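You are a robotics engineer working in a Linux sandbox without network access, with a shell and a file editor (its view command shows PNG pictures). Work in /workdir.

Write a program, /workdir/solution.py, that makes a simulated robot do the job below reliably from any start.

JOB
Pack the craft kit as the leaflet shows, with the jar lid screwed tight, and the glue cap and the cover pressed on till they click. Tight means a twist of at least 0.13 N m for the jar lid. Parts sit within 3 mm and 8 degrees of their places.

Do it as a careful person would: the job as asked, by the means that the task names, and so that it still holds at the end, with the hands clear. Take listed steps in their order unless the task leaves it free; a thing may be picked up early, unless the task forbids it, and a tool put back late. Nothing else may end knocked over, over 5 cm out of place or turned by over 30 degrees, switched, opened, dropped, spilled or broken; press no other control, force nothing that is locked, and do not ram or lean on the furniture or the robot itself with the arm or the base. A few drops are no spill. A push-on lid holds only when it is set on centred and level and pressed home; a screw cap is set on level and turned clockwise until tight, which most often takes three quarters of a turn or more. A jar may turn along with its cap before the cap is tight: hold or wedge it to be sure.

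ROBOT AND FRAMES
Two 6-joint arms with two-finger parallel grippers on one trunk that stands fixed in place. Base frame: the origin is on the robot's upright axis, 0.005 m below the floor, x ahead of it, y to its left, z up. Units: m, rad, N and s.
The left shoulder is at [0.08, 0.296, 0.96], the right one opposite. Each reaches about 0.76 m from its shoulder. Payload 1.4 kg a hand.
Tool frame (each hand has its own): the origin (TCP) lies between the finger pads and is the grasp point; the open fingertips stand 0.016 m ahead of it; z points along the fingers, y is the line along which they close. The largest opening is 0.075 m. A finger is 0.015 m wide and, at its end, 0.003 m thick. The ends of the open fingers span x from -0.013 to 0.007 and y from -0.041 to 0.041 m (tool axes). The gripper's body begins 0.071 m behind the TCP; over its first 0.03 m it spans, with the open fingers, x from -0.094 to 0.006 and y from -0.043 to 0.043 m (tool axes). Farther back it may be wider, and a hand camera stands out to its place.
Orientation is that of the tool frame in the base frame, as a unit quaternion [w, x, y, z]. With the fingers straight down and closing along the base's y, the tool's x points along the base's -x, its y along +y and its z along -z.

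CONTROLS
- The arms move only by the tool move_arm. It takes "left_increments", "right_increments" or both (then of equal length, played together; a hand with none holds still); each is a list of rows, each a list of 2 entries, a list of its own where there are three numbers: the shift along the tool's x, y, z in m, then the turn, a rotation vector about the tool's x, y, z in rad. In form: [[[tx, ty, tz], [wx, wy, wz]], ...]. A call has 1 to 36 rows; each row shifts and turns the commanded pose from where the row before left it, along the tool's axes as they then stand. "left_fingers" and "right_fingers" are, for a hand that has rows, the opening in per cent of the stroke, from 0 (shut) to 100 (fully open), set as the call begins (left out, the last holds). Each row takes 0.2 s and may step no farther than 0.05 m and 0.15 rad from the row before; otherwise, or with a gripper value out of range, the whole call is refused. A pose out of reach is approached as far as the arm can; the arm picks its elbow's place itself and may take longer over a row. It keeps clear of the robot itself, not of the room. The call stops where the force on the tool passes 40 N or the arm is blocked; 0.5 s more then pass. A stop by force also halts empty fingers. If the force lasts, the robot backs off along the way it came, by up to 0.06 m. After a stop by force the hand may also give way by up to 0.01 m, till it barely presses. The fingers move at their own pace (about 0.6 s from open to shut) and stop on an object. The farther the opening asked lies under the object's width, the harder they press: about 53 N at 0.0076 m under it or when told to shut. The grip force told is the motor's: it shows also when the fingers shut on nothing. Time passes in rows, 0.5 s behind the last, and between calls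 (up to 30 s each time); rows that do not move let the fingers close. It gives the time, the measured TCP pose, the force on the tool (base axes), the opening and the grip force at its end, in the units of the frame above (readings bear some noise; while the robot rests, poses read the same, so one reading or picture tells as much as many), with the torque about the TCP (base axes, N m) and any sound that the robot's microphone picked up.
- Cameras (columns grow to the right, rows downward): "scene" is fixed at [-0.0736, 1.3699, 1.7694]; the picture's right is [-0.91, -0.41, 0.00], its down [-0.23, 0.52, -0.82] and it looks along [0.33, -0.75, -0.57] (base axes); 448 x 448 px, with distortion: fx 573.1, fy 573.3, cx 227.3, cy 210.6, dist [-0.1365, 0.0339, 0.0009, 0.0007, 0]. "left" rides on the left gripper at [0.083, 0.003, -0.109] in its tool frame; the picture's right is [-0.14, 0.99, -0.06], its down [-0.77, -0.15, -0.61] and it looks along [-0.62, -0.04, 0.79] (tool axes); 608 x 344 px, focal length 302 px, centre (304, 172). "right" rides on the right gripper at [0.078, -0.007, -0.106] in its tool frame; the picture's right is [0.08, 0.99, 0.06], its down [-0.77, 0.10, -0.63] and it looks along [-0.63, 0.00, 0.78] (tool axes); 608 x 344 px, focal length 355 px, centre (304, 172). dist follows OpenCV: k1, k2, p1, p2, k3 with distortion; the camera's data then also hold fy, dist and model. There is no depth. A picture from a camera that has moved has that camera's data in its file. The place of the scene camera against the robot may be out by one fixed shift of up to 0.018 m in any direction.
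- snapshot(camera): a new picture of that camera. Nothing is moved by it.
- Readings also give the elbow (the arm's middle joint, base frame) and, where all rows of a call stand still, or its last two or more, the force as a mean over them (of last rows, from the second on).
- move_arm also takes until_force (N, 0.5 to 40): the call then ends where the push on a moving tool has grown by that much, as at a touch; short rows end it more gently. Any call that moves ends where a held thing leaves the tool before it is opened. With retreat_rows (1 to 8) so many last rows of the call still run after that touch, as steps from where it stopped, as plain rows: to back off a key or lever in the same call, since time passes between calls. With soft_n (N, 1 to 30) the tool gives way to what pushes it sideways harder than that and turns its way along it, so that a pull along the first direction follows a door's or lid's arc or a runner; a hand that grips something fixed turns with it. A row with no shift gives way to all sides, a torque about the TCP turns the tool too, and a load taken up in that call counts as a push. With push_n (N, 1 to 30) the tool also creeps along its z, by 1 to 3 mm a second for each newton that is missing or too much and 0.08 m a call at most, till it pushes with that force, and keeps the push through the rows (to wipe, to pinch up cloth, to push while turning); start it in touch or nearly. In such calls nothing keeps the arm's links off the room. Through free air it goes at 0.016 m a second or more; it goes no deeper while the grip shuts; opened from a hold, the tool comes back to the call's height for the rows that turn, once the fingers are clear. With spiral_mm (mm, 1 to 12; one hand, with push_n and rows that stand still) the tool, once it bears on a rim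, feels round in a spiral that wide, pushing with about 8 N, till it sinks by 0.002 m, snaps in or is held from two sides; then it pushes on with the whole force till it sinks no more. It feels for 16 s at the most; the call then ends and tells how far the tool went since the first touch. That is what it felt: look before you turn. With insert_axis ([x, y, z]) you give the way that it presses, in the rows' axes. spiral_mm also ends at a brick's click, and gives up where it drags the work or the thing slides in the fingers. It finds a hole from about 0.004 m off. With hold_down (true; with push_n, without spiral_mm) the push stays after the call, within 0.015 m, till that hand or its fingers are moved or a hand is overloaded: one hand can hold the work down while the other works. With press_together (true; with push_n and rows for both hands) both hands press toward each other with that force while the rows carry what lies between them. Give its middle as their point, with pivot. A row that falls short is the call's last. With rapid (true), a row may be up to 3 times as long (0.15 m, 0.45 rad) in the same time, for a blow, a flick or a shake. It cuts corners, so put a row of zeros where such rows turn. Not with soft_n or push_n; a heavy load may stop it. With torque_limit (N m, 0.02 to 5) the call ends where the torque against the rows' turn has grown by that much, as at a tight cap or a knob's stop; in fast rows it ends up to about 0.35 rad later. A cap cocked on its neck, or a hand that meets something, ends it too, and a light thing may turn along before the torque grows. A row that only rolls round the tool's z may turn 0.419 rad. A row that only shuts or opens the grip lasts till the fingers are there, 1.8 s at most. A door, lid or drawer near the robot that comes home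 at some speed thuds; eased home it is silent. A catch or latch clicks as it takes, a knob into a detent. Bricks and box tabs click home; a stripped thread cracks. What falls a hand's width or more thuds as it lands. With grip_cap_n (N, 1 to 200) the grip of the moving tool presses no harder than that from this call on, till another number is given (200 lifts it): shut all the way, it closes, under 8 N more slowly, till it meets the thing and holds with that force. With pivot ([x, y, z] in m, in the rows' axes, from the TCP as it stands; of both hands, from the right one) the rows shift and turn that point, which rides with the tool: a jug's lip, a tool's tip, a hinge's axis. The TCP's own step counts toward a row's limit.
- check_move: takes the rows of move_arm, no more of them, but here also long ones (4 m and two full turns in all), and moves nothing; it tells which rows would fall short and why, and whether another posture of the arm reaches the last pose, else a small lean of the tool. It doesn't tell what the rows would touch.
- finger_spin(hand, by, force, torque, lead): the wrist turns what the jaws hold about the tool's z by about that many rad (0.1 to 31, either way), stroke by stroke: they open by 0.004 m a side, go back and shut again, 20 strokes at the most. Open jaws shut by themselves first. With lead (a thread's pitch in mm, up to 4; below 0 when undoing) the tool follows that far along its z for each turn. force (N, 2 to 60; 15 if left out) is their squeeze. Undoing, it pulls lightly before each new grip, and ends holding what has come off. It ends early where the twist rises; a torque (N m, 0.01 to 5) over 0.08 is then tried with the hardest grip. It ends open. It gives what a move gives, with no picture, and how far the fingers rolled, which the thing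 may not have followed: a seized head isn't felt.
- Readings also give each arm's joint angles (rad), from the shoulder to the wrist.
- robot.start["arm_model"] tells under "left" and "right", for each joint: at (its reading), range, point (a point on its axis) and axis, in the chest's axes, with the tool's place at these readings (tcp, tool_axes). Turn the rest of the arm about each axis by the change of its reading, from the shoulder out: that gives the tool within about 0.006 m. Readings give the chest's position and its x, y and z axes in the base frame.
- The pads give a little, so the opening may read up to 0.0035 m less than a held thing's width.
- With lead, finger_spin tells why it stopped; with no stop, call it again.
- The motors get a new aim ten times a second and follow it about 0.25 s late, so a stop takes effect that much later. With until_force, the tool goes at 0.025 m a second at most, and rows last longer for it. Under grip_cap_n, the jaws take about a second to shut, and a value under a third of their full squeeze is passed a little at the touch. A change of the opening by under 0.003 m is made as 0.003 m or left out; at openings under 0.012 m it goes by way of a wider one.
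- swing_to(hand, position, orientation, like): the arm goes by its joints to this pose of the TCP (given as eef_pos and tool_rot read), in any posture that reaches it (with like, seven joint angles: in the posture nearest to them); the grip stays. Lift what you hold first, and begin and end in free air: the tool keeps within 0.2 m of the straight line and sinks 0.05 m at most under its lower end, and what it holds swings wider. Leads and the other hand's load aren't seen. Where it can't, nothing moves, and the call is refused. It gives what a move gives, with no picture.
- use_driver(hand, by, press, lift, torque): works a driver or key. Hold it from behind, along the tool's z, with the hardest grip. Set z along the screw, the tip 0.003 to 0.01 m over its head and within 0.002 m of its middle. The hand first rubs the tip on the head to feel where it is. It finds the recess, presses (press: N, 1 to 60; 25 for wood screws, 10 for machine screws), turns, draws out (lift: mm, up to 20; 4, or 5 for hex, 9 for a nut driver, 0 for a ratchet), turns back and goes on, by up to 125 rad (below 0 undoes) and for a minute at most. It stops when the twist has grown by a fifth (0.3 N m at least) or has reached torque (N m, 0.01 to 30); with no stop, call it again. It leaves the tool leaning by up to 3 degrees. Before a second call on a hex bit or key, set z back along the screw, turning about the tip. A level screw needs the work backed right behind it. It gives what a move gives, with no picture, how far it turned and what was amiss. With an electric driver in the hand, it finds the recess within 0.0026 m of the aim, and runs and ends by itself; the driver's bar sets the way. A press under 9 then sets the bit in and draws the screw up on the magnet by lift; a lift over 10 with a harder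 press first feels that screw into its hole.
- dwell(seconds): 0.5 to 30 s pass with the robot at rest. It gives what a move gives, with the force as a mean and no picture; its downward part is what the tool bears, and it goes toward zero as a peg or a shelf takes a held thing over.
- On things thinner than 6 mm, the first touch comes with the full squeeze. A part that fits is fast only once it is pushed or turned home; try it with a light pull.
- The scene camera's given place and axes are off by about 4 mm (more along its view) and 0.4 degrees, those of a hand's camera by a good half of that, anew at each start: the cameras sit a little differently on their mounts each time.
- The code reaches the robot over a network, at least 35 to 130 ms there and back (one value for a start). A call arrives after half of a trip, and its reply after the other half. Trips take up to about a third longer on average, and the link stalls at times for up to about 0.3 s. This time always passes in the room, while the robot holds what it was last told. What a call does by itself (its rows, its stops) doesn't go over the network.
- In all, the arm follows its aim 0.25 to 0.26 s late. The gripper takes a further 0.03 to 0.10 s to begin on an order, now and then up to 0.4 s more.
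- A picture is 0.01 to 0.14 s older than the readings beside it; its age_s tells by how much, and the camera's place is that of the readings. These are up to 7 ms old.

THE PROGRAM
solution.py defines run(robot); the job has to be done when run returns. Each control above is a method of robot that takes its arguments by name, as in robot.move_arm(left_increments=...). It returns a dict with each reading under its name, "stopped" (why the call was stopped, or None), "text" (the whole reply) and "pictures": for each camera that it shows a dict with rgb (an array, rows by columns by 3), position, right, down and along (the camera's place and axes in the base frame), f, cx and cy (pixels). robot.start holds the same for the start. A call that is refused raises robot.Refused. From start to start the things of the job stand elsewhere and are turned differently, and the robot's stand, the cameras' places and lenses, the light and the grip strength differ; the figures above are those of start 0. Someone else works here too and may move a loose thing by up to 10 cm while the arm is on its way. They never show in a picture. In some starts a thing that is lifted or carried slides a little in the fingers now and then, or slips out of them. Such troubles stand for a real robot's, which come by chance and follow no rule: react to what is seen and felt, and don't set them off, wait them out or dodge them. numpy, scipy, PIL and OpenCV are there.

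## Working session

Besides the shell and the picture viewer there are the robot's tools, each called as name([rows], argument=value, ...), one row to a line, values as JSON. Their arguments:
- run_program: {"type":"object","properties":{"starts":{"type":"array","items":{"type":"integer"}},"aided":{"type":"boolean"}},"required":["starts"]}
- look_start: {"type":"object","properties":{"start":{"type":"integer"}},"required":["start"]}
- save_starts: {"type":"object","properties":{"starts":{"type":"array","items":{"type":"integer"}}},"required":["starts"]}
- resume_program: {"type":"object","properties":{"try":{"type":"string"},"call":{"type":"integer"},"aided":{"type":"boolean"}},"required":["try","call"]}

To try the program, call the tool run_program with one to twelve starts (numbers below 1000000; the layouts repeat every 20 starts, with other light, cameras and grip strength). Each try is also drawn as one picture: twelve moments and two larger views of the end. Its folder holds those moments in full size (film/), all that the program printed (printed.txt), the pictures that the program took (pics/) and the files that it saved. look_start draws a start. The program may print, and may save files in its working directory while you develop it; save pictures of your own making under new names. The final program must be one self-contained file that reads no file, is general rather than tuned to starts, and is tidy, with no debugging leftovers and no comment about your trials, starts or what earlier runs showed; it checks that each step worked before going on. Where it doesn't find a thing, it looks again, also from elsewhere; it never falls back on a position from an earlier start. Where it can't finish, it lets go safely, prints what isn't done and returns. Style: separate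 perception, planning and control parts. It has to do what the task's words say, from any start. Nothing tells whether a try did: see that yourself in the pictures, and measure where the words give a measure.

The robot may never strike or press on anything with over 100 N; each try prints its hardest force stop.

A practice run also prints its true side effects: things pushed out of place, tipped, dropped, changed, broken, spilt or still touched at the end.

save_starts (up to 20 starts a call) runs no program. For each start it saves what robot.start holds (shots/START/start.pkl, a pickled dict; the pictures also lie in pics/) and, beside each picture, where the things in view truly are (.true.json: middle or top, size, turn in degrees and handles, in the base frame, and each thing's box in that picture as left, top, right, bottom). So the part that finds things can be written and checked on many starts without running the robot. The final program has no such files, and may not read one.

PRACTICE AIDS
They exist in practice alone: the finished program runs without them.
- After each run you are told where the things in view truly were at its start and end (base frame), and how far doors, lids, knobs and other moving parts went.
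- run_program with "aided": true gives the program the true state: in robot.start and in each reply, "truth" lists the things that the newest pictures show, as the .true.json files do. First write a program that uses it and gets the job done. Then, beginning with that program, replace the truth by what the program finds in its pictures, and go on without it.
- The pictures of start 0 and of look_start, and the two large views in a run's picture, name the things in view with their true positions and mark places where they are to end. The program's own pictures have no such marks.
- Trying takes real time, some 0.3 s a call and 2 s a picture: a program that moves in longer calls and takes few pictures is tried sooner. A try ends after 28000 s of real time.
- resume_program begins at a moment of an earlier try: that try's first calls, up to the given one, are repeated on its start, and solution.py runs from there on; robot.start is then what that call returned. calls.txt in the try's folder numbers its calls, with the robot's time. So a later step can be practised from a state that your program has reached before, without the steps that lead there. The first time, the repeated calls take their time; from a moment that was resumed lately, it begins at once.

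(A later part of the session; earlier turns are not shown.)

```bash
cd /workdir && cat src/s6_control.py
```

```text
# ======================================================================================
# Control
# ======================================================================================

STILL = [[0, 0, 0], [0, 0, 0]]
DEAD_BAND = np.array([0.0003, 0.0025, 0.0009, 0.0026, 0.0034, 0.0037])  # how far each joint trails its aim
TOUCH, GUARD_FORCE = 9, 22  # N
HARDEST_GRIP = 200  # N
TIGHT = 0.14  # N m
TIGHTENING = [(34, 0.17), (35, 0.16), (36, 0.15), (36, TIGHT)]  # push (N) and twist (N m), as the jar keeps slipping
SCREWING = (2.5, 22)  # rad; a lid that binds sooner, or still doesn't after that, hasn't caught the thread
MOST_STEPS = 30  # for each part


class Setback(Exception):
    """A step didn't work out. weight is how many further steps that uses up."""

    def __init__(self, reason, weight=2):
        super().__init__(reason)
        self.weight = weight


class Arms:
    """Motions of the two arms, in calibrated poses."""

    def __init__(self, robot, calibration):
        self.robot, self.calibration, self.readings = robot, calibration, robot.start
        self.slack = {hand: np.zeros(6) for hand in HANDS}
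        self.push, self.clicked = 0.0, False

    def joints(self, hand):
        return backward(hand, tool_reading(self.readings, hand))

    def tool(self, hand):
        return self.calibration.tool_at(hand, self.joints(hand))

    def opening(self, hand):
        return self.readings[hand + "_opening"]

    def load(self, hand):
        """How hard the tool presses down. Along a stretched arm, the force read is mostly the joints' friction."""
        joints, force = self.joints(hand), np.array(self.readings[hand + "_wrist_force"])
        shoulder, _, wrist, _ = forward(hand, joints)[1]
        along = (wrist - shoulder) / norm((wrist - shoulder)[:2])
        return force[2] - (joints[2] < 0.8) * along[2] * (force[:2] @ along[:2])

    def look(self, hand):
        return self.calibration.place(View(self.robot.snapshot(camera=hand)["pictures"][hand], self.readings, hand))

    def play(self, hand, rows, opening=None, **options):
        if opening is not None:
            options[hand + "_fingers"] = float(np.clip(100 * opening / FULL_OPENING, 0, 100))
        for k in range(0, len(rows), 36):
            try:
                self.readings = self.robot.move_arm(**{hand + "_increments": rows[k:k + 36]}, **options)
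            except self.robot.Refused as refusal:
                raise Setback(f"refused: {refusal}") from refusal
            self.clicked |= bool(re.search("^heard.*(snap|click)", self.readings["text"], re.MULTILINE))
            if self.readings["stopped"]:
                raise Setback(self.readings["stopped"])

    def squeeze(self, hand, force):
        self.play(hand, [STILL] * 3, 0, grip_cap_n=force)

    def _aim(self, hand, aims, rest, **options):
        steps = [inverse(a) @ b for a, b in itertools.pairwise(forward(hand, aims)[0])]
        self.play(hand, [[s[:3, 3].tolist(), rotvec(s).tolist()] for s in steps] + [STILL] * rest, **options)

    def follow(self, hand, path, pace=0.04, swing=0.135, rest=1, **options):
        """Runs through the postures at up to pace metres and swing radians a row, easing in and out."""
        path = np.vstack([np.linspace(a, b, 4) for a, b in itertools.pairwise(path)])
        twists = np.array([twist_between(a, b) for a, b in itertools.pairwise(forward(hand, path)[0])])
        gone = np.r_[0, np.cumsum(np.maximum(norm(twists[:, :3]) / pace, norm(twists[:, 3:]) / swing) + 1e-9)]
        speeds = np.r_[0.3, 0.7, np.ones(int(gone[-1]) - 1), 0.7, 0.3] if gone[-1] > 1 else np.ones(1)
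        stops = np.r_[0, np.cumsum(speeds)] * gone[-1] / speeds.sum()
        path = np.stack([np.interp(stops, gone, column) for column in path.T], -1)
        aims = [path[0] + self.slack[hand]]
        for before, joints in itertools.pairwise(path):
            self.slack[hand] = np.clip(self.slack[hand] + 4 * (joints - before), -DEAD_BAND, DEAD_BAND)
            aims.append(joints + self.slack[hand])
        self._aim(hand, aims + self.push * give(hand, path), rest, **options)

    def straight(self, hand, *targets, pace=0.015, **options):
        poses = [nudged(a, t * twist_between(a, b)) for a, b in itertools.pairwise([self.tool(hand), *targets])
                 for t in np.linspace(0, 1, 6)]
        path = self.calibration.joints_for(hand, np.array(poses))
        self.follow(hand, [self.joints(hand), *limited(path[1:] + self.joints(hand) - path[0])], pace, **options)

    def lift(self, hand, height, **options):
        self.straight(hand, shifted(self.tool(hand), UP * height), **options)

    def reach(self, hand, target, tolerance, **options):
        """Goes straight to a pose in free air and makes up for what the soft joints leave."""
        nearest = self.calibration.tool_at(hand, limited(self.calibration.joints_for(hand, target)))
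        if norm((nearest - target)[:3, 3]) > 0.005:
            raise Setback("the arm doesn't reach")
        for gain in (1, 0.8, 0.7, 0.6):
            self.straight(hand, nudged(self.tool(hand), gain * twist_between(self.tool(hand), target)), **options)
            miss = twist_between(self.tool(hand), target)
            if norm(miss[:3] * [1, 1, 0.6]) < tolerance and norm(miss[3:]) < 12 * tolerance:
                return
            if self.load(hand) > TOUCH:
                break
        if norm(miss[:3]) > 0.005:
            raise Setback("the hand doesn't get to its place")

    def turn(self, hand, centre, angle, **options):
        """Turns about the upright through a point of the tool; returns whether a torque limit ended that, and where."""
        start, stopped = self.tool(hand), False
        axis = frame(apply(start, centre))
        try:
            self.straight(hand, *(axis @ upright(0, 0, 0, share * angle) @ inverse(axis) @ start
                                  for share in np.linspace(0.1, 1, 10)), swing=0.1, **options)
        except Setback as stop:
            if "torque grew" not in str(stop):
                raise
            stopped = True
        return stopped, yaw_of(self.tool(hand) @ inverse(start))

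    def bear(self, hand, force):
        """Presses straight down with this force on what the tool touches, or nearly touches."""
        for _ in range(11):
            joints, change = self.joints(hand), np.clip(force - self.load(hand), -12, 7)
            if abs(change) < 2:
                break
            self._aim(hand, joints + np.outer(self.load(hand) + np.linspace(0, change, 3), give(hand, joints)), 3)
        self.push = force

    def ease(self, hand):
        if self.load(hand) > 5:
            self.bear(hand, 2.5)
        self.push = 0.0


class Packer:
    """Carries the leaflet's steps out."""

    def __init__(self, robot):
        self.scene = Scene()
        self.calibration, self.space = self.scene.calibration, Space(self.scene)
        self.planner, self.arms = Planner(self.scene, self.space), Arms(robot, self.calibration)
        self.working, self.given_up = None, set()
        self.screwed = 0.0

    # ---- getting about and looking

    def travel(self, hand, joints, opening=None, pace=0.045):
        if self.working not in (None, hand):
            self.park()
        scene, self.working = self.scene, hand
        load = scene.hull(scene.held, scene.in_hand) if scene.held else np.zeros((0, 3))
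        path, short = self.space.route(hand, self.arms.joints(hand), limited(joints),
                                       self.arms.opening(hand) if opening is None else opening, load)
        if short > 0.02:
            raise Setback("no clear way")
        self.arms.follow(hand, path, pace, rest=2, opening=opening)

    def park(self):
        if self.working:
            self.travel(self.working, parked(self.working), 0.02)
        self.working = None

    def begin(self):
        """Parks the arms and measures the fingertips, against another background if they don't show well."""
        for hand in HANDS:
            views = [self.arms.look(hand)]
            for roll in (0, 0.7, -0.7):
                self.arms.follow(hand, [self.arms.joints(hand), parked(hand, roll)], rest=2)
                views.append(self.arms.look(hand))
                if self.calibration.see_fingers(views):
                    break
            if roll:
                self.arms.follow(hand, [self.arms.joints(hand), parked(hand)])

    def look_from(self, hand, joints):
        self.travel(hand, joints, 0.003)
        return self.arms.look(hand)

    def observe(self, hand):
        """Looks, and returns the poses of the base and the loose parts that show."""
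        view = self.arms.look(hand)
        base = self.scene.observe_base(view)
        return {BASE: None if base is None else level(base), **self.scene.observe_loose(view)}

    def survey(self):
        """Looks all over the table for the base and the missing parts; from the second time on, for fallen ones too."""
        scene = self.scene
        views = [self.look_from(hand, joints) for hand, joints in self.planner.lookouts()]
        self.calibration.see_table(views)
        if not scene.base_found:
            scene.find_base(views)
        if not scene.base_found:
            raise Setback("the base doesn't show", 6)
        missing = scene.missing()
        fallen = [stance for stance in FALLEN if stance.stances[0] in missing and self.planner.rounds > 1]
        scene.find_parts([self.calibration.place(view) for view in views], missing + fallen)
        self.space.learn()

    def search(self, part):
        """Looks for a part round where it was last."""
        place, views = self.scene.lost[part], []
        for hand, joints in self.planner.lookouts_on(place):
            views.append(self.look_from(hand, joints))
            base = self.scene.observe_base(views[-1])
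            if base is not None and part not in FASTENED and self.scene.observe_seated(views[-1], part, base):
                return
            if len(views) > 1:
                self.scene.find_parts(views, part.stances, around(place))
            if self.scene.stance(part):
                return

    def inspect(self, parts):
        """Makes sure that these parts sit in their seats. A cap or lid that does vouches for what is under it."""
        scene, doubts, sure = self.scene, dict.fromkeys(parts, 0), set()
        for hand, joints in self.planner.lookouts_on(self.calibration.base[:3, 3]):
            view = self.look_from(hand, joints)
            base = scene.observe_base(view)
            for part in parts if base is not None else ():
                verdict = part in sure or scene.observe_seated(view, part, base)
                doubts[part] += verdict is False
                if verdict:
                    sure |= {part, CARRIER.get(part, part)}
            if sure.issuperset(parts):
                return
        wrong = [part for part in parts if part not in sure and doubts[part] > 1]
        for part in wrong:
            scene.lose(part, scene.seat(part))
        if wrong:
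            raise Setback(f"the {wrong[0].name} isn't in its seat")

    # ---- taking and leaving

    def locate(self, move):
        """Looks at the part that the hand is near, and returns its pose if all is still about as planned."""
        before, seen = dict(self.scene.loose), self.observe(move.hand)
        if move.part in self.scene.seated and seen[BASE] is not None:
            seen[move.part] = self.scene.seat(move.part, seen[BASE])
        if seen.get(move.part) is None:
            self.scene.lose(move.part, move.start)
            raise Setback(f"the {move.part.name} isn't where it was")
        pose = turned_like(move.part, seen[move.part], move.start)
        change = twist_between(move.start, pose)
        if norm(change[:3]) > 0.012 or norm(change[3:]) > 0.15:
            raise Setback(f"the {move.part.name} has moved")
        for other, at in before.items():
            if other not in self.scene.loose or norm((self.scene.loose[other] - at)[:3, 3]) > 0.025:
                raise Setback(f"the {other.name} has moved", 0)
        return pose

    def holds(self, move):
        """Whether anything is between the shut fingers; a part that has slid may hang by its neck."""
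        return 0.005 < self.arms.opening(move.hand) < move.hold.width * self.scene.size + 0.006

    def grip(self, move):
        """Shuts the fingers on the part and returns its pose."""
        hand, arms = move.hand, self.arms
        standoff = self.planner.standoff(move.part, move.hold, move.start @ move.grasp)
        self.travel(hand, self.calibration.joints_for(hand, shifted(move.start @ move.grasp, standoff)),
                    self.planner.opening(move.hold))
        arms.reach(hand, shifted(self.locate(move) @ move.grasp, standoff - 0.008 * unit(standoff)), 0.0015)
        pose = self.locate(move)
        self.shut_on(move, pose)
        return pose

    def shut_on(self, move, pose):
        self.arms.reach(move.hand, pose @ move.grasp, 0.0012, pace=0.005, rest=2, until_force=GUARD_FORCE)
        self.arms.squeeze(move.hand, move.part.squeeze)
        if abs(self.arms.opening(move.hand) + 0.001 - move.hold.width * self.scene.size) > 0.0045:
            raise Setback(f"the fingers missed the {move.part.name}")

    def take(self, move):
        """Grips the part, once more if the first grip is seen to be too far off for seating it, and lifts it."""
        scene, arms, hand = self.scene, self.arms, move.hand
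        pose = self.grip(move)
        scene.observe_grip(arms.look(hand), move.part, pose, move.grasp)
        if move.kind == "seat" and norm((inverse(scene.in_hand) - move.grasp)[:3, 3] * [0.5, 0.5, 1]) > 0.0018:
            pose = arms.tool(hand) @ scene.in_hand
            arms.play(hand, [STILL] * 2, self.planner.opening(move.hold))
            self.shut_on(move, pose)
            scene.observe_grip(arms.look(hand), move.part, pose, move.grasp)
        arms.straight(hand, shifted(arms.tool(hand), takeoff(pose, 0.025)), pace=0.008, rest=2)
        scene.observe_held(arms.look(hand))

    def carry(self, move, height):
        """Brings the held part over its goal."""
        tool = shifted(self.planner.placing(move), UP * height)
        self.travel(move.hand, self.calibration.joints_for(move.hand, tool), pace=0.03)
        if not self.holds(move):
            raise Setback(f"the {move.part.name} has slipped out")

    def let_go(self, move):
        arms, hand = self.arms, move.hand
        arms.ease(hand)
        self.scene.held = None
        arms.play(hand, [STILL] * 2, self.planner.opening(move.hold) - 0.006 * (move.kind == "seat"))
        tool, stance = arms.tool(hand), self.scene.stance(move.part) or move.part
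        arms.straight(hand, shifted(tool, self.planner.standoff(stance, move.hold, tool)), pace=0.008, rest=2)

    def set_down(self, move):
        arms, scene = self.arms, self.scene
        self.carry(move, 0.025)
        view = arms.look(move.hand)
        scene.observe_base(view)
        scene.observe_held(view)
        tool = self.planner.placing(move)
        arms.reach(move.hand, shifted(tool, UP * 0.006), 0.0015, pace=0.005, until_force=GUARD_FORCE)
        if arms.load(move.hand) < TOUCH:
            arms.straight(move.hand, shifted(tool, UP * -0.002), pace=0.003)
        scene.leave(move.part, move.goal)
        self.let_go(move)
        self.observe(move.hand)

    # ---- the kinds of move

    def relay(self, move):
        """Carries a part to a resting place."""
        self.take(move)
        self.set_down(move)

    def slide(self, move):
        """Grips the base and draws it over the table."""
        arms, hand, lift = self.arms, move.hand, UP * 0.002
        self.grip(move)
        try:
            arms.straight(hand, shifted(arms.tool(hand), lift), shifted(move.goal @ move.grasp, lift), pace=0.008)
        finally:
            self.calibration.loosen_base(0.01, arms.tool(hand) @ inverse(move.grasp))
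        self.let_go(move)
        self.observe(hand)

    def drag(self, move):
        """Draws a thing that can't be gripped where it is with the closed fingertips."""
        scene, arms, hand = self.scene, self.arms, move.hand
        self.travel(hand, self.calibration.joints_for(hand, shifted(move.start @ move.grasp, UP * 0.025)), 0.0)
        tool, pull = self.locate(move) @ move.grasp, (move.goal - move.start)[:3, 3]
        arms.reach(hand, shifted(tool, UP * 0.003), 0.0015, pace=0.005)
        for depth in np.arange(0.002, move.part.shape.height * scene.size - 0.014, 0.004):  # down behind a tall part
            if arms.load(hand) > 3:
                break
            arms.straight(hand, shifted(tool, UP * -depth), pace=0.005, rest=3)
        arms.bear(hand, 5)
        arms.straight(hand, shifted(arms.tool(hand), pull), pace=0.005)
        arms.ease(hand)
        arms.lift(hand, 0.04, pace=0.01, rest=2)
        scene.lose(move.part, move.goal)
        if move.part is not BASE:
            self.search(move.part.stances[0])
            if (scene.loose.get(move.part, move.start) - move.start)[:3, 3] @ unit(pull) < 0.006:
                raise Setback(f"the {move.part.name} isn't seen to have come along", 0)

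    def seat(self, move):
        """Takes a part and puts it in its place in the kit."""
        part, scene = move.part, self.scene
        self.take(move)
        self.insert(move)
        scene.seated[part] = scene.place(part)
        if part in (CAP, COVER):
            scene.fast.add(part)
        self.screwed = 0.0
        self.let_go(move)
        if part not in scene.fast:
            self.confirm(move)

    def screw(self, move):
        """One clockwise stroke on the lid.

        Once the lid binds, the hand bears down to hold the jar still. It has to meet the full twist twice, and then
        turns on a little.
        """
        arms, hand, pose = self.arms, move.hand, self.grip(move)
        centre, left = (inverse(arms.tool(hand)) @ pose)[:3, 3] * [1, 0, 1], -yaw_of(inverse(move.start) @ move.goal)
        hard, tight = TIGHTENING[int(np.clip((self.screwed - 10) / 2, 0, len(TIGHTENING) - 1))]
        arms.squeeze(hand, HARDEST_GRIP)
        stops = 0
        for push, twist, most in ((14, 0.05, left), (hard, tight, left), (hard, TIGHT, 0.6), (hard, 0.22, 0.7)):
            arms.bear(hand, push)
            stopped, gone = arms.turn(hand, centre, -min(left, most), torque_limit=twist)
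            stops, left, self.screwed = stops + stopped, left + gone, self.screwed - gone
            if not stopped or left < 0.6:
                break
        arms.ease(hand)
        if stops > 2 and self.screwed < SCREWING[0] or self.screwed > SCREWING[1]:
            arms.bear(hand, 14)
            arms.turn(hand, centre, -yaw_of(inverse(move.start) @ move.goal) - left + 0.3)
            arms.ease(hand)
            self.scene.unseat(LID, self.scene.seat(LID))
            raise Setback("the lid hasn't caught the thread")
        if stops > 2 and self.scene.fingertips_over(arms.look(hand), LID) > -0.0015:
            self.scene.fast.add(LID)
        self.let_go(move)
        self.confirm(move)

    # ---- putting a part into its seat

    def gauge(self, move, sunk=False):
        """Looks at the held part and its seat; returns the tool, the part and the seat as they appear."""
        scene, view = self.scene, self.arms.look(move.hand)
        base = scene.observe_base(view)
        rim_merges = move.part is COVER and (view.tool @ scene.in_hand)[2, 3] < self.calibration.table + 0.04
        if base is None or not (rim_merges or scene.observe_held(view, sunk) or sunk):
            raise Setback(f"lost sight of the {move.part.name} or its seat")
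        pose = view.tool @ scene.in_hand
        seat = turned_like(move.part, scene.seat(move.part, base), pose)
        if norm((seat - move.goal)[:3, 3]) > 0.02:
            raise Setback("the base has moved")
        return view.tool, pose, seat

    def line_up(self, move, offset, tolerance):
        """Corrects by sight till the part hangs level at this offset from its seat; returns the tool pose for that."""
        for attempt in range(7):
            tool, pose, seat = self.gauge(move)
            target, rim = shifted(seat, offset), move.part.shape.rim * self.scene.size
            aim, misses = target @ inverse(pose) @ tool, apply(target, rim) - apply(pose, rim)
            if norm(misses * [1, 1, 0.45]).max() < tolerance * (1 + 0.15 * attempt):
                return aim
            self.arms.reach(move.hand, aim, tolerance, pace=0.005, until_force=GUARD_FORCE)
        raise Setback(f"the {move.part.name} can't be lined up")

    def sink(self, move, aim, height):
        """Lowers the tool to aim; returns whether the part is felt and seen to reach this height over its seat."""
        arms, hand, size = self.arms, move.hand, self.scene.size
        above = shifted(aim, UP * ((arms.tool(hand) - aim)[2, 3] - 0.0015))
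        arms.straight(hand, above, shifted(aim, UP * -0.002), pace=0.003, rest=2)
        felt, entry = (arms.tool(hand) - aim)[2, 3], min(move.part.entry, 12) * size
        self.calibration.loosen_base(0.001)
        _, pose, seat = self.gauge(move, sunk=True)
        seen = apply(inverse(seat) @ pose, move.part.shape.rim * size)[:, 2] - height
        if move.part is SPOOL and not height:  # halfway down its post, it slides the rest when it is let go
            return seen.mean() < entry and np.ptp(seen) < entry
        on_the_rim = seen.mean() > (0.75 * (entry - height) - felt if move.part is LID else entry / 2)
        return felt < 0.0025 and seen.max() < 0.63 * entry and np.ptp(seen) < 0.46 * entry and not on_the_rim

    def insert(self, move):
        """Lowers the part into its seat. Further attempts aim off along the line of sight, the least sure direction."""
        part, hand, arms = move.part, move.hand, self.arms
        entry, rest = part.entry * self.scene.size, {LID: 0.0045, CAP: 0.0015, COVER: 0.002}.get(part, 0)
        hover, stages = entry + 0.003, (entry - 0.006, rest) if part is SPOOL else (rest,)
        self.carry(move, 0.075 if part is COVER else entry + 0.02)
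        for aside in (0, 0, 0.0015, -0.0015):
            if part is COVER:
                self.line_up(move, UP * 0.072, 0.003)
            ahead = unit(np.cross(arms.tool(hand)[:3, 1], UP))
            aim = self.line_up(move, UP * hover + aside * ahead, 0.0011 if part is COVER else 0.0008)
            sunk = all(self.sink(move, shifted(aim, UP * (height - hover)), height) for height in stages)
            if sunk and (part not in (CAP, COVER) or self.press_home(move)):
                return
            arms.ease(hand)
            arms.lift(hand, (aim - arms.tool(hand))[2, 3] + 0.003, pace=0.006)
        raise Setback(f"the {part.name} doesn't go in")

    def press_home(self, move):
        """Presses harder and harder till there is a click; returns whether there was one."""
        for force in (6, 12, 18, 24, 29, 33):
            if not self.arms.clicked:
                if force > 0.6 * move.part.squeeze:
                    self.arms.squeeze(move.hand, force / 0.6)
                self.arms.bear(move.hand, force)
        return self.arms.clicked

    def confirm(self, move):
        """Looks whether the part that was just let go sits right, from other sides too if that is in doubt."""
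        view = self.arms.look(move.hand)
        base = self.scene.observe_base(view)
        if base is None or not self.scene.observe_seated(view, move.part, base):
            if move.part in self.scene.loose:
                raise Setback(f"the {move.part.name} sits askew")
            self.inspect([move.part])

    # ---- the job

    def execute(self, move):
        """Carries a move out. Whatever goes wrong, the hand backs out of it."""
        self.arms.clicked = False
        try:
            getattr(self, move.kind)(move)
        except Exception:
            self.planner.failures.append((move.hand, (move.goal if self.scene.held else move.start) @ move.grasp))
            self.recover(move)
            if touched := [part for part in (move.part, CARRIER.get(move.part)) if part in self.scene.seated]:
                self.inspect(touched)
            raise

    def recover(self, move):
        """Leaves the hand empty and raised; a part that it still holds goes back to where it was taken."""
        scene, arms, hand = self.scene, self.arms, move.hand
        try:
            arms.ease(hand)
            if scene.held and self.holds(move):
                arms.lift(hand, 0.07 if move.part is COVER else 0.03, pace=0.008)
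                return self.set_down(move._replace(kind="relay", goal=move.start))
        except Setback as setback:
            print(setback)
        if scene.held:
            scene.lose(move.part, arms.tool(hand))
        if self.working == hand:
            arms.play(hand, [STILL] * 2, self.planner.opening(move.hold) if move.hold else 0)
            arms.lift(hand, 0.04, pace=0.01)

    def step(self, part):
        """Does the next thing that this part needs."""
        scene = self.scene
        if scene.base_found:
            for other in scene.missing():
                if other in scene.lost and (other is part or other not in self.given_up):
                    self.search(other)
        for _ in range(2):
            if not scene.base_found or part in scene.missing() or set(scene.missing()) - self.given_up:
                self.survey()
        self.given_up = set(scene.missing())
        if part in self.given_up:
            raise Setback(f"the {part.name} doesn't show", 12)
        if part not in scene.undone():
            return
        move = self.planner.next_move(part)
        if not move:
            self.survey()
            raise Setback(f"no way to get at the {part.name}", 10)
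        if part is COVER and move.kind == "seat":
            self.inspect([other for other in scene.seated if other not in CARRIER.values()])
        self.execute(move)

    def pack(self):
        """Works through the leaflet. When a part has used half of its steps up, the base is looked for anew."""
        self.begin()
        budget, doubted = dict.fromkeys(PARTS, MOST_STEPS), set()
        while (part := next(iter(self.scene.undone()), None)) and budget[part] > 0:
            if budget[part] < MOST_STEPS / 2 and part not in doubted:
                doubted.add(part)
                self.scene.base_found = False
            try:
                budget[part] -= 1
                self.step(part)
            except Exception as trouble:
                budget[part] -= trouble.weight if isinstance(trouble, Setback) else 6
                print(trouble)
        self.park()


def run(robot):
    packer = Packer(robot)
    try:
        packer.pack()
    except Setback as setback:
        print(setback)
    undone = packer.scene.undone()
    print("Not done: " + ", ".join(part.name for part in undone) if undone else "The kit is packed.")
```

```bash
cd /workdir && cat src/s4_find.py
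```

```text
# Leeway for a part's pose, by where it is: standard deviations of three shifts (m) and three turns (rad).
ON_TABLE = [0.005, 0.005, 0.0012, 0.004, 0.004, 0.1]
ASKEW = [0.005, 0.005, 0.004, 0.08, 0.08, 0.1]
FIRM_IN_HAND = [0.003, 0.0005, 0.003, 0.0001, 0.003, 0.0001]
SLID_IN_HAND = [0.004, 0.0005, 0.004, 0.0001, 0.1, 0.0001]
COVER_SWAY = np.array([0, 0, 0, 0.01, 0, 0.015])
IN_SEAT = [0.001, 0.001, 0.003, 0.06, 0.06, 0.03]
LEVEL_IN_SEAT = [0.0008, 0.0008, 0.0002, 0.002, 0.002, 0.02]

WORK_AREA = np.array([[0.1, -0.7], [0.9, 0.7]])


def table_grid(area, step, z):
    x, y = np.meshgrid(*(np.arange(low, high, step) for low, high in area.T), indexing="ij")
    return np.stack([x, y, z + 0 * x], -1)


def around(place):
    return place[:2] + np.array([[-0.15], [0.15]])


def posed(points, places, yaws):
    """The points of a part, for each of many places and turns."""
    return places[:, None] + points @ turns(2, -yaws)


def facing(view, places):
    away = view.camera[:3, 3] - places
    return np.arctan2(away[:, 1], away[:, 0])


def colour_score(view, patches, size, places, yaws, mask):
    """From 0 to 1 for each place: whether the patches that show have their colours."""
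    score = np.ones(len(places))
    for colour, points in patches:
        pixels = view.pixels(posed(points * size, places, yaws))
        shows = view.within(pixels, mask)
        score *= ((view.likeness(colour, pixels) * shows).sum(1) + 0.06) / (shows.sum(1) + 0.1)
    return score


def best_of(scores, least, count):
    return np.argsort(-scores)[:(scores > least).sum()][:count]


def candidates(view, part, size, table, area, count):
    """The poses on the table at which colours and edges most suggest the part."""
    places = table_grid(area, 0.005 if part is COVER else 0.0025, table).reshape(-1, 3)
    pixels = view.pixels(places + UP * part.patches[0][1][0, 2] * size)
    busy = cv2.dilate((norm(view.edge_field) > 0.15).astype(np.uint8), np.ones((61, 61), np.uint8)) & view.free
    places = places[view.within(pixels, busy) & (norm(places - view.camera[:3, 3]) < 0.7)]
    yaws = facing(view, places)
    steps = np.arange(0, part.period or 0.01, 0.07 if part is COVER else 0.175)
    keep = best_of(colour_score(view, part.patches[:1], size, places, yaws, view.free), 0.4, 300000 // len(steps))
    places, yaws = np.repeat(places[keep], len(steps), 0), np.tile(steps, len(keep)) if part.period else yaws[keep]
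    score = np.ones(len(places))
    for k, patch in enumerate(part.patches[::-1], 1):
        score = score * colour_score(view, [patch], size, places, yaws, view.free)
        keep = best_of(score, 0.15, 40000 if k == len(part.patches) else None)
        places, yaws, score = places[keep], yaws[keep], score[keep]
    marks = part.shape.edges(np.array([0 if part.period else 250, 0, 350.0]))
    marks = marks[::len(marks) // 40 + 1]
    pixels, normals = view.edge_pixels(posed(marks[:, :3] * size, places, yaws), posed(marks[:, 3:6], 0 * places, yaws))
    score = np.sqrt(score) * (sample(view.edge_field, pixels) * doubled(normals)).sum(2).mean(1)
    poses = []
    while len(poses) < count and score.max(initial=0) > 0.05:
        best = score.argmax()
        poses.append(upright(*places[best], yaws[best]))
        score[norm(places - places[best]) < 0.006] = 0
    return poses


class Sighting(Fit):
    """A fit of a part, scored by its edges and its colours."""

    def __init__(self, view, part, size, guess, leeway=ON_TABLE, hidden_by=(), search=0, axes=np.eye(3), group=None):
        leeway = np.r_[leeway[:5], leeway[5] if part.period else 1e-3]
        super().__init__(view, group or part.shape, size, guess, leeway, hidden_by, search, axes=axes)
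        place, eye = self.pose[None, :3, 3], apply(inverse(self.pose), view.camera[:3, 3]) / size
        turn = rot(UP * (0 if part.period else facing(view, place)[0] - yaw_of(self.pose)))
        neighbours = Group(group.members[1:] if group else [])
        base_shows_through = group and part in (ROLL, JAR)
        patches = [(colour, points[neighbours.shows(points @ turn.T, eye)] @ (self.pose[:3, :3] @ turn).T)
                   for colour, points in part.patches[:1 if base_shows_through else None]]
        self.colours = colour_score(view, patches, size, place, np.zeros(1), self.mask)[0]
        self.score = self.quality * self.colours**0.3


def base_candidates(view, size, table, area=WORK_AREA):
    """Poses in this area at which the base would cover the most teal and the least of anything else."""
    cell = 0.005
    places = table_grid(WORK_AREA, cell, table + 0.012)
    pixels, inside = view.pixels(places), ((places[..., :2] >= area[0]) & (places[..., :2] <= area[1])).all(-1)
    evidence = ((2 * view.likeness("teal", pixels) - 1) * view.within(pixels, view.free)).astype(np.float32)
    offsets, found = table_grid(np.array([[-30, -30], [30.5, 30.5]]) * cell, cell, 0) / size, []
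    for yaw in np.arange(0, np.pi, 0.087):
        x, y, _ = np.moveaxis(offsets @ rot(UP * yaw), -1, 0)
        distance = outline_distance(x, y, *BASE.shape.outline)
        score = cv2.filter2D(evidence, -1, (distance < 0) * 1.0)
        score = np.where(inside, score - cv2.filter2D(np.maximum(evidence, 0), -1, (distance > 3) * 1.0), -np.inf)
        found.append((score.max() / (distance < 0).sum(), *places.reshape(-1, 3)[score.argmax(), :2], yaw))
    share, x, y, yaw = max(found)
    return share, [upright(x, y, table, yaw + flip) for flip in (0, np.pi)]


class Scene:
    """Where everything is believed to be."""

    SEEN = 0.42

    def __init__(self):
        self.calibration = Calibration()
        self.loose = {}
        self.seated = {}
        self.fast = set()
        self.lost = {}
        self.held, self.in_hand = None, None
        self.base_found = False

    @property
    def size(self):
        return self.calibration.size

    def seat(self, part, base=None):
        return (self.calibration.base if base is None else base) @ frame(self.place(part) * self.size)

    def place(self, part):
        """Where the part sits in the base, or is to; cap and lid go where their bottle and jar were seen."""
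        under = self.seated.get(CARRIER.get(part), part.seat)
        return self.seated.get(part, np.r_[under[:2], part.seat[2]])

    def in_kit(self, part):
        """The part's shape among what is seated. The base counts the edges of the seated parts as its own."""
        others = [other for other in (BASE, *self.seated) if other not in (part, COVER)]
        return Group([(part.shape, np.zeros(3), 1)] +
                     [(other.shape, self.place(other) - self.place(part), 3 * (part is BASE)) for other in others])

    def poses(self):
        return {BASE: self.calibration.base, **{part: self.seat(part) for part in self.seated}, **self.loose}

    def stance(self, part):
        """The way in which the part lies about, if it does."""
        return next((stance for stance in part.stances if stance in self.loose), None)

    def missing(self):
        return [part for part in PARTS if not self.stance(part) and part not in self.seated]

    def undone(self):
        return [part for part in PARTS if part not in (self.fast if part in FASTENED else self.seated)]

    def unseat(self, part, pose):
        self.loose[part] = pose
        self.seated.pop(part, None)

    def leave(self, part, pose):
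        """Notes that the part is let go at this pose."""
        if part.righted and tilt_of(pose) > np.pi / 4:
            middle = apply(pose, UP * part.shape.height * self.size / 2)
            part, pose = part.righted, pose @ part.righted.shape.laid_over(self.size)
            pose = upright(*middle[:2], self.calibration.table, yaw_of(pose))
        self.loose[part] = pose

    def lose(self, part, pose):
        """Notes that the part has gone from about this pose."""
        self.lost[part.stances[0]] = np.r_[pose[:2, 3], self.calibration.table]
        self.loose.pop(part, None)
        self.seated.pop(part, None)
        self.fast.discard(part)
        self.held = None if part is self.held else self.held
        self.base_found &= part is not BASE

    def hull(self, part, pose):
        return apply(pose, part.shape.hull * self.size)

    def in_front(self, view, part, pose):
        """Hulls of the opaque things that may hide this one."""
        reach = norm((pose - view.camera)[:2, 3]) + (0.15 if part in (BASE, COVER) else -0.015)
        poses = self.loose if part is BASE or part in self.seated else self.poses()
        poses = {other: at for other, at in poses.items() if norm((at - view.camera)[:2, 3]) < reach}
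        if self.held:
            poses[self.held] = view.tool @ self.in_hand
        elif COVER in self.seated:
            poses[COVER] = self.seat(COVER)
        hulls = [apply(at, HANDLE_HULL * self.size) if other is COVER else self.hull(other, at)
                 for other, at in poses.items() if other not in (part, BASE)]
        return [hull for hull in hulls if apply(inverse(view.camera), hull)[:, 2].min() > 0.01]

    def on_base(self, pose):
        return outline_distance(*apply(inverse(self.calibration.base), pose[:3, 3])[:2] / self.size,
                                *BASE.shape.outline) < 0

    def flat(self, pose):
        """Whether a part at this pose stands on the bare table."""
        return tilt_of(pose) < 0.035 and pose[2, 3] < self.calibration.table + 0.012 and not self.on_base(pose)

    def settled(self, pose):
        return upright(*pose[:2, 3], self.calibration.table, yaw_of(pose)) if self.flat(pose) else pose

    def sight(self, view, part, pose, search, hidden_by=()):
        leeway = np.multiply(ON_TABLE if self.flat(pose) else ASKEW, [1, 1, 1 + 2 * (part is COVER), 1, 1, 1])
        return Sighting(view, part, self.size, pose, leeway, hidden_by, search)

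    def find_base(self, views):
        """Finds the base with no idea of where it is, and calibrates the arms on it."""
        calibration, shape, wide = self.calibration, self.in_kit(BASE), [0.02] * 3 + [0.06] * 3
        leads = [(*base_candidates(calibration.place(view), self.size, calibration.table), view) for view in views]
        fits = [Fit(view, shape, self.size, pose, wide, search=16, spread=5)
                for _, poses, view in sorted(leads, key=lambda lead: -lead[0])[:5] for pose in poses]
        fits = [Fit(fit.view, shape, self.size, fit.pose, wide, search=6) for fit in fits]
        best = max(fits, key=lambda fit: fit.quality * min(fit.share / 0.6, 1))
        if best.quality < 0.58 or best.share < 0.4:
            return
        calibration.loosen_base(0.1, best.pose)
        self.base_found = calibration.see_base(best.view, best)
        for *_, view in sorted(leads, key=lambda lead: -lead[0]):
            if view is not best.view:
                fit = Fit(calibration.place(view), shape, self.size, calibration.base, wide, search=56, spread=5)
                fit = Fit(view, shape, self.size, fit.pose, wide, search=6)
                if fit.share > 0.3 and fit.quality > 0.85 * best.quality:
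                    calibration.see_base(view, fit)

    def find_parts(self, views, parts, area=WORK_AREA):
        """Looks for these parts or stances; each part gets the free place and stance that the views agree on most."""
        claims = []
        for part in parts:
            self.loose.pop(part, None)
        for part in parts:
            leads = [self.sight(view, part, pose, 10 * (part is COVER))
                     for view in views for pose in self._guesses(view, part, area)]
            leads = [s for s in leads if s.score > self.SEEN and s.share > 0.4]
            leads.sort(key=lambda s: -s.score * s.share)
            for _ in range(6):
                if not leads:
                    break
                pose = self.settled(leads[0].pose)
                leads = [s for s in leads if norm((s.pose - pose)[:2, 3]) > 0.008]
                checks = [self.sight(view, part, pose, 6) for view in views]
                doubt = 0.37 if part.righted else 0.35
                claims.append((sum(max(s.score - doubt, -0.15) * s.share**2 for s in checks), part, pose))
        for evidence, part, pose in sorted(claims, key=lambda claim: -claim[0]):
            if evidence > 0.05 and not self.stance(part) and not self._taken(part, pose):
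                self.loose[part] = pose

    def _guesses(self, view, part, area):
        """Likely poses on the table; for a part that has been lost, also on the base and askew in its seat."""
        table = self.calibration.table
        poses = [pose for pose in candidates(view, part, self.size, table, area, 3) if not self.on_base(pose)]
        if part.stances[0] in self.lost:
            raised = candidates(view, part, self.size, table + 15 * self.size, area, 3)
            if part is COVER:
                return poses + [Fit(view, HANDLE, self.size, pose, [0.03] * 3 + [0.2] * 3, search=10).pose
                                for pose in raised]
            poses += filter(self.on_base, raised)
        if part in self.lost:
            poses += [shifted(self.seat(part), UP * part.entry * self.size * share) for share in (0, 0.5, 1)]
        return poses

    def _taken(self, part, pose):
        """Whether another part stands at this pose."""
        return part is not COVER and any(
            outline_distance(*apply(inverse(at), pose[:3, 3])[:2] / self.size, *other.shape.outline) < 2
            for other, at in self.poses().items() if other not in (BASE, CARRIER.get(part)))

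    def observe_base(self, view):
        """Follows the base and returns its pose as it appears in this view, or None if it doesn't."""
        calibration, leeway = self.calibration, [0.01, 0.01, 0.003, 0.007, 0.007, 0.04]
        shape = self.in_kit(BASE)
        hidden_by = self.in_front(calibration.place(view), BASE, calibration.base)
        fit = Fit(view, shape, self.size, calibration.base, leeway, hidden_by, search=16)
        if fit.count < (60 if self.held and fit.quality > 0.65 else 120):
            return None
        hazy = self.held is COVER or COVER in self.seated
        if fit.quality < (0.45 if hazy else 0.55):
            elsewhere = min(base_candidates(view, self.size, calibration.table, around(calibration.base[:3, 3]))[1],
                            key=lambda pose: norm(twist_between(pose, calibration.base)))
            fits = [fit] + [Fit(view, shape, self.size, pose, leeway, hidden_by, search=30, spread=5)
                            for pose in (calibration.base, elsewhere)]
            margins = [fit.quality - (0.43 - 0.06 * hazy if norm((fit.pose - calibration.base)[:3, 3]) < 0.015 else
                                      0.6 if fit.count > 250 else 1) for fit in fits]
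            fit, self.base_found = fits[np.argmax(margins)], max(margins) > 0
            if not self.base_found:
                return None
        self.base_found, seen = True, inverse(view.camera) @ fit.pose
        if not calibration.see_base(view, fit, gate=25):
            calibration.loosen_base(0.02, fit.pose)
            calibration.see_base(view, fit)
        return calibration.place(view).camera @ frame(seen[:3, 3] * self.size / fit.size, seen[:3, :3])

    def _sight_held(self, view, guess, leeway, search, group=None, part=None):
        closing = view.tool[:3, 1]
        ahead = unit(np.cross(closing, UP))
        axes = np.c_[ahead, closing, np.cross(ahead, closing)]
        leeway = leeway + COVER_SWAY * (self.held is COVER)
        return Sighting(view, part or self.held, self.size, guess, leeway, (), search, axes, group)

    def observe_grip(self, view, part, pose, grasp):
        """Measures how a part that hasn't been lifted yet sits in the shut fingers."""
        self.loose.pop(part, None)
        self.held = part
        play = twist_between(inverse(grasp), inverse(view.tool) @ pose) * [1, 0, 1, 0, 1, 0]
        self.in_hand = nudged(inverse(grasp), play)
        sighting = self._sight_held(view, view.tool @ self.in_hand, FIRM_IN_HAND, 20)
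        for _ in range(2):
            sighting = self._sight_held(view, sighting.pose, FIRM_IN_HAND, 0)
        if sighting.quality > self.SEEN:
            self.in_hand = inverse(view.tool) @ sighting.pose

    def observe_held(self, view, sunk=False):
        """Follows the part, which may have slid in the fingers; returns whether it was seen there."""
        guess = view.tool @ self.in_hand
        turned, group = turned_like(self.held, guess, self.seat(self.held)), self.in_kit(self.held) if sunk else None
        sight = functools.partial(self._sight_held, view, group=group)
        best, slid = sight(turned, FIRM_IN_HAND, 0), sight(turned, SLID_IN_HAND, 14)
        if best.quality < max(0.7, slid.quality - 0.04) or slid.departure() > 1.5:
            pads = view.tool @ frame(PAD)
            slides = [shifted(pads @ frame(axes=turns(1, pitch)) @ inverse(pads) @ turned, -UP * drop)
                      for drop in (0, 0.007, 0.014, 0.021)[:1 if sunk else 4] for pitch in (0, -0.18, 0.18, -0.4, 0.4)]
            slid = max((sight(pose, SLID_IN_HAND, 14) for pose in slides),
                       key=lambda s: s.support - 0.3 * norm(twist_between(turned, s.pose)[3:]))
            slid = sight(slid.pose, SLID_IN_HAND, 0)
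            unturned = sight(frame(slid.pose[:3, 3], turned[:3, :3]), FIRM_IN_HAND, 0)
            off_colour = slid.colours < 0.2 * best.colours
            merits = [s.support + bonus - 10 * max(norm((s.pose @ inverse(turned) @ pads - pads)[:2, 3]) - 0.005, 0)
                      for s, bonus in ((best, 0.035), (unturned, 0.022), (slid, -0.08 * off_colour))]
            best = (best, unturned, slid)[np.argmax(merits)]
        if best.quality > self.SEEN:
            self.in_hand = inverse(view.tool) @ best.pose @ inverse(turned) @ guess
        return best.quality > self.SEEN

    def fingertips_over(self, view, part):
        """How far over the foot of the upright part between them the fingertips are."""
        guesses = [level(view.tool @ frame((PAD[0], 0, TIP + height))) for height in np.arange(-0.024, 0.007, 0.006)]
        best = max((self._sight_held(view, guess, FIRM_IN_HAND, 8, part=part) for guess in guesses),
                   key=lambda s: s.support)
        return (inverse(view.tool) @ best.pose)[2, 3] - TIP

    def observe_seated(self, view, part, base):
        """Whether the part is seen in its seat; None if this view can't tell."""
        seat, group = base @ frame(part.seat * self.size), self.in_kit(part)
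        hidden_by = self.in_front(view, part, seat)
        free = Sighting(view, part, self.size, seat, IN_SEAT, hidden_by, 12, group=group)
        if free.share < 0.4 or free.count < 25:
            return None
        flush = Sighting(view, part, self.size, seat, LEVEL_IN_SEAT, hidden_by, group=group)
        off = inverse(seat) @ free.pose
        highest = apply(off, part.shape.rim * self.size)[:, 2].max() - 0.0035 * (part is LID and part not in self.fast)
        askew = norm(off[:2, 3]) > 0.0028 or off[2, 3] < -0.0035 or highest > 0.0033 or tilt_of(off) > 0.13
        close = norm((seat - view.camera)[:3, 3]) < 0.22 and part not in FASTENED
        if askew and close and free.quality > max(flush.quality + 0.035, 0.65):
            self.unseat(part, free.pose)
            return False
        best = flush if askew else free
        if best.quality < max(free.quality - 0.05, self.SEEN) or best.score < (0.14 if best.quality > 0.65 else 0.22):
            return False
        if best.score < 0.33:
            return None
        if part not in FASTENED:
            off = inverse(seat) @ flush.pose
            self.seated[part] = part.seat + np.r_[np.clip(off[:2, 3] / self.size, -0.8, 0.8), 0]
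        return True

    def _overlooked(self, part, pose):
        """Whether the part was missed at this place before and turned out to be there, so that it shows faintly."""
        return part.stances[0] in self.lost and norm((self.lost[part.stances[0]] - pose[:3, 3])[:2]) < 0.008

    def _gapes(self, fit):
        """Whether this fit of the lid is close and steep enough to show its mouth, and does."""
        eye = (fit.view.camera - fit.pose)[:3, 3]
        mouth = Fit(fit.view, LID_MOUTH, self.size, fit.pose, [0.0003] * 3 + [0.001] * 3, spread=1.5)
        return fit.share > 0.9 and norm(eye) < 0.2 and unit(eye)[2] > 0.45 and mouth.quality > 0.55

    def observe_loose(self, view):
        """Follows the loose parts, looks round for those that are gone, and returns the poses of the ones seen."""
        seen, gone = {}, []
        for part, pose in list(self.loose.items()):
            distance = norm(apply(pose, UP * part.shape.height * self.size) - view.camera[:3, 3])
            if distance >= 0.45:
                continue
            fit = self.sight(view, part, pose, 5 // max(distance, 0.14), self.in_front(view, part, pose))
            if part is COVER:
                absent = fit.count > 25 and fit.quality < 0.25
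            else:
                absent = fit.share > 0.6 and fit.score < 0.25 and fit.quality < self.SEEN and distance < 0.35
            enough = 0.33 if self._overlooked(part, pose) else 0.51
            if (fit.share > 0.3 or fit.count > 60) and (fit.score > self.SEEN or fit.quality > enough):
                if part is LID and part in self.lost and self._gapes(fit):
                    del self.loose[part]
                    part = part.stances[-1]
                self.loose[part] = self.settled(fit.pose)
                seen[part] = level(fit.pose) if self.flat(fit.pose) else fit.pose
            elif absent:
                self.lose(part, pose)
                gone.append(part)
        for part in gone:
            self.find_parts([view], [part], around(self.lost[part.stances[0]]))
        return seen | {part: self.loose[part] for part in gone if part in self.loose}
```

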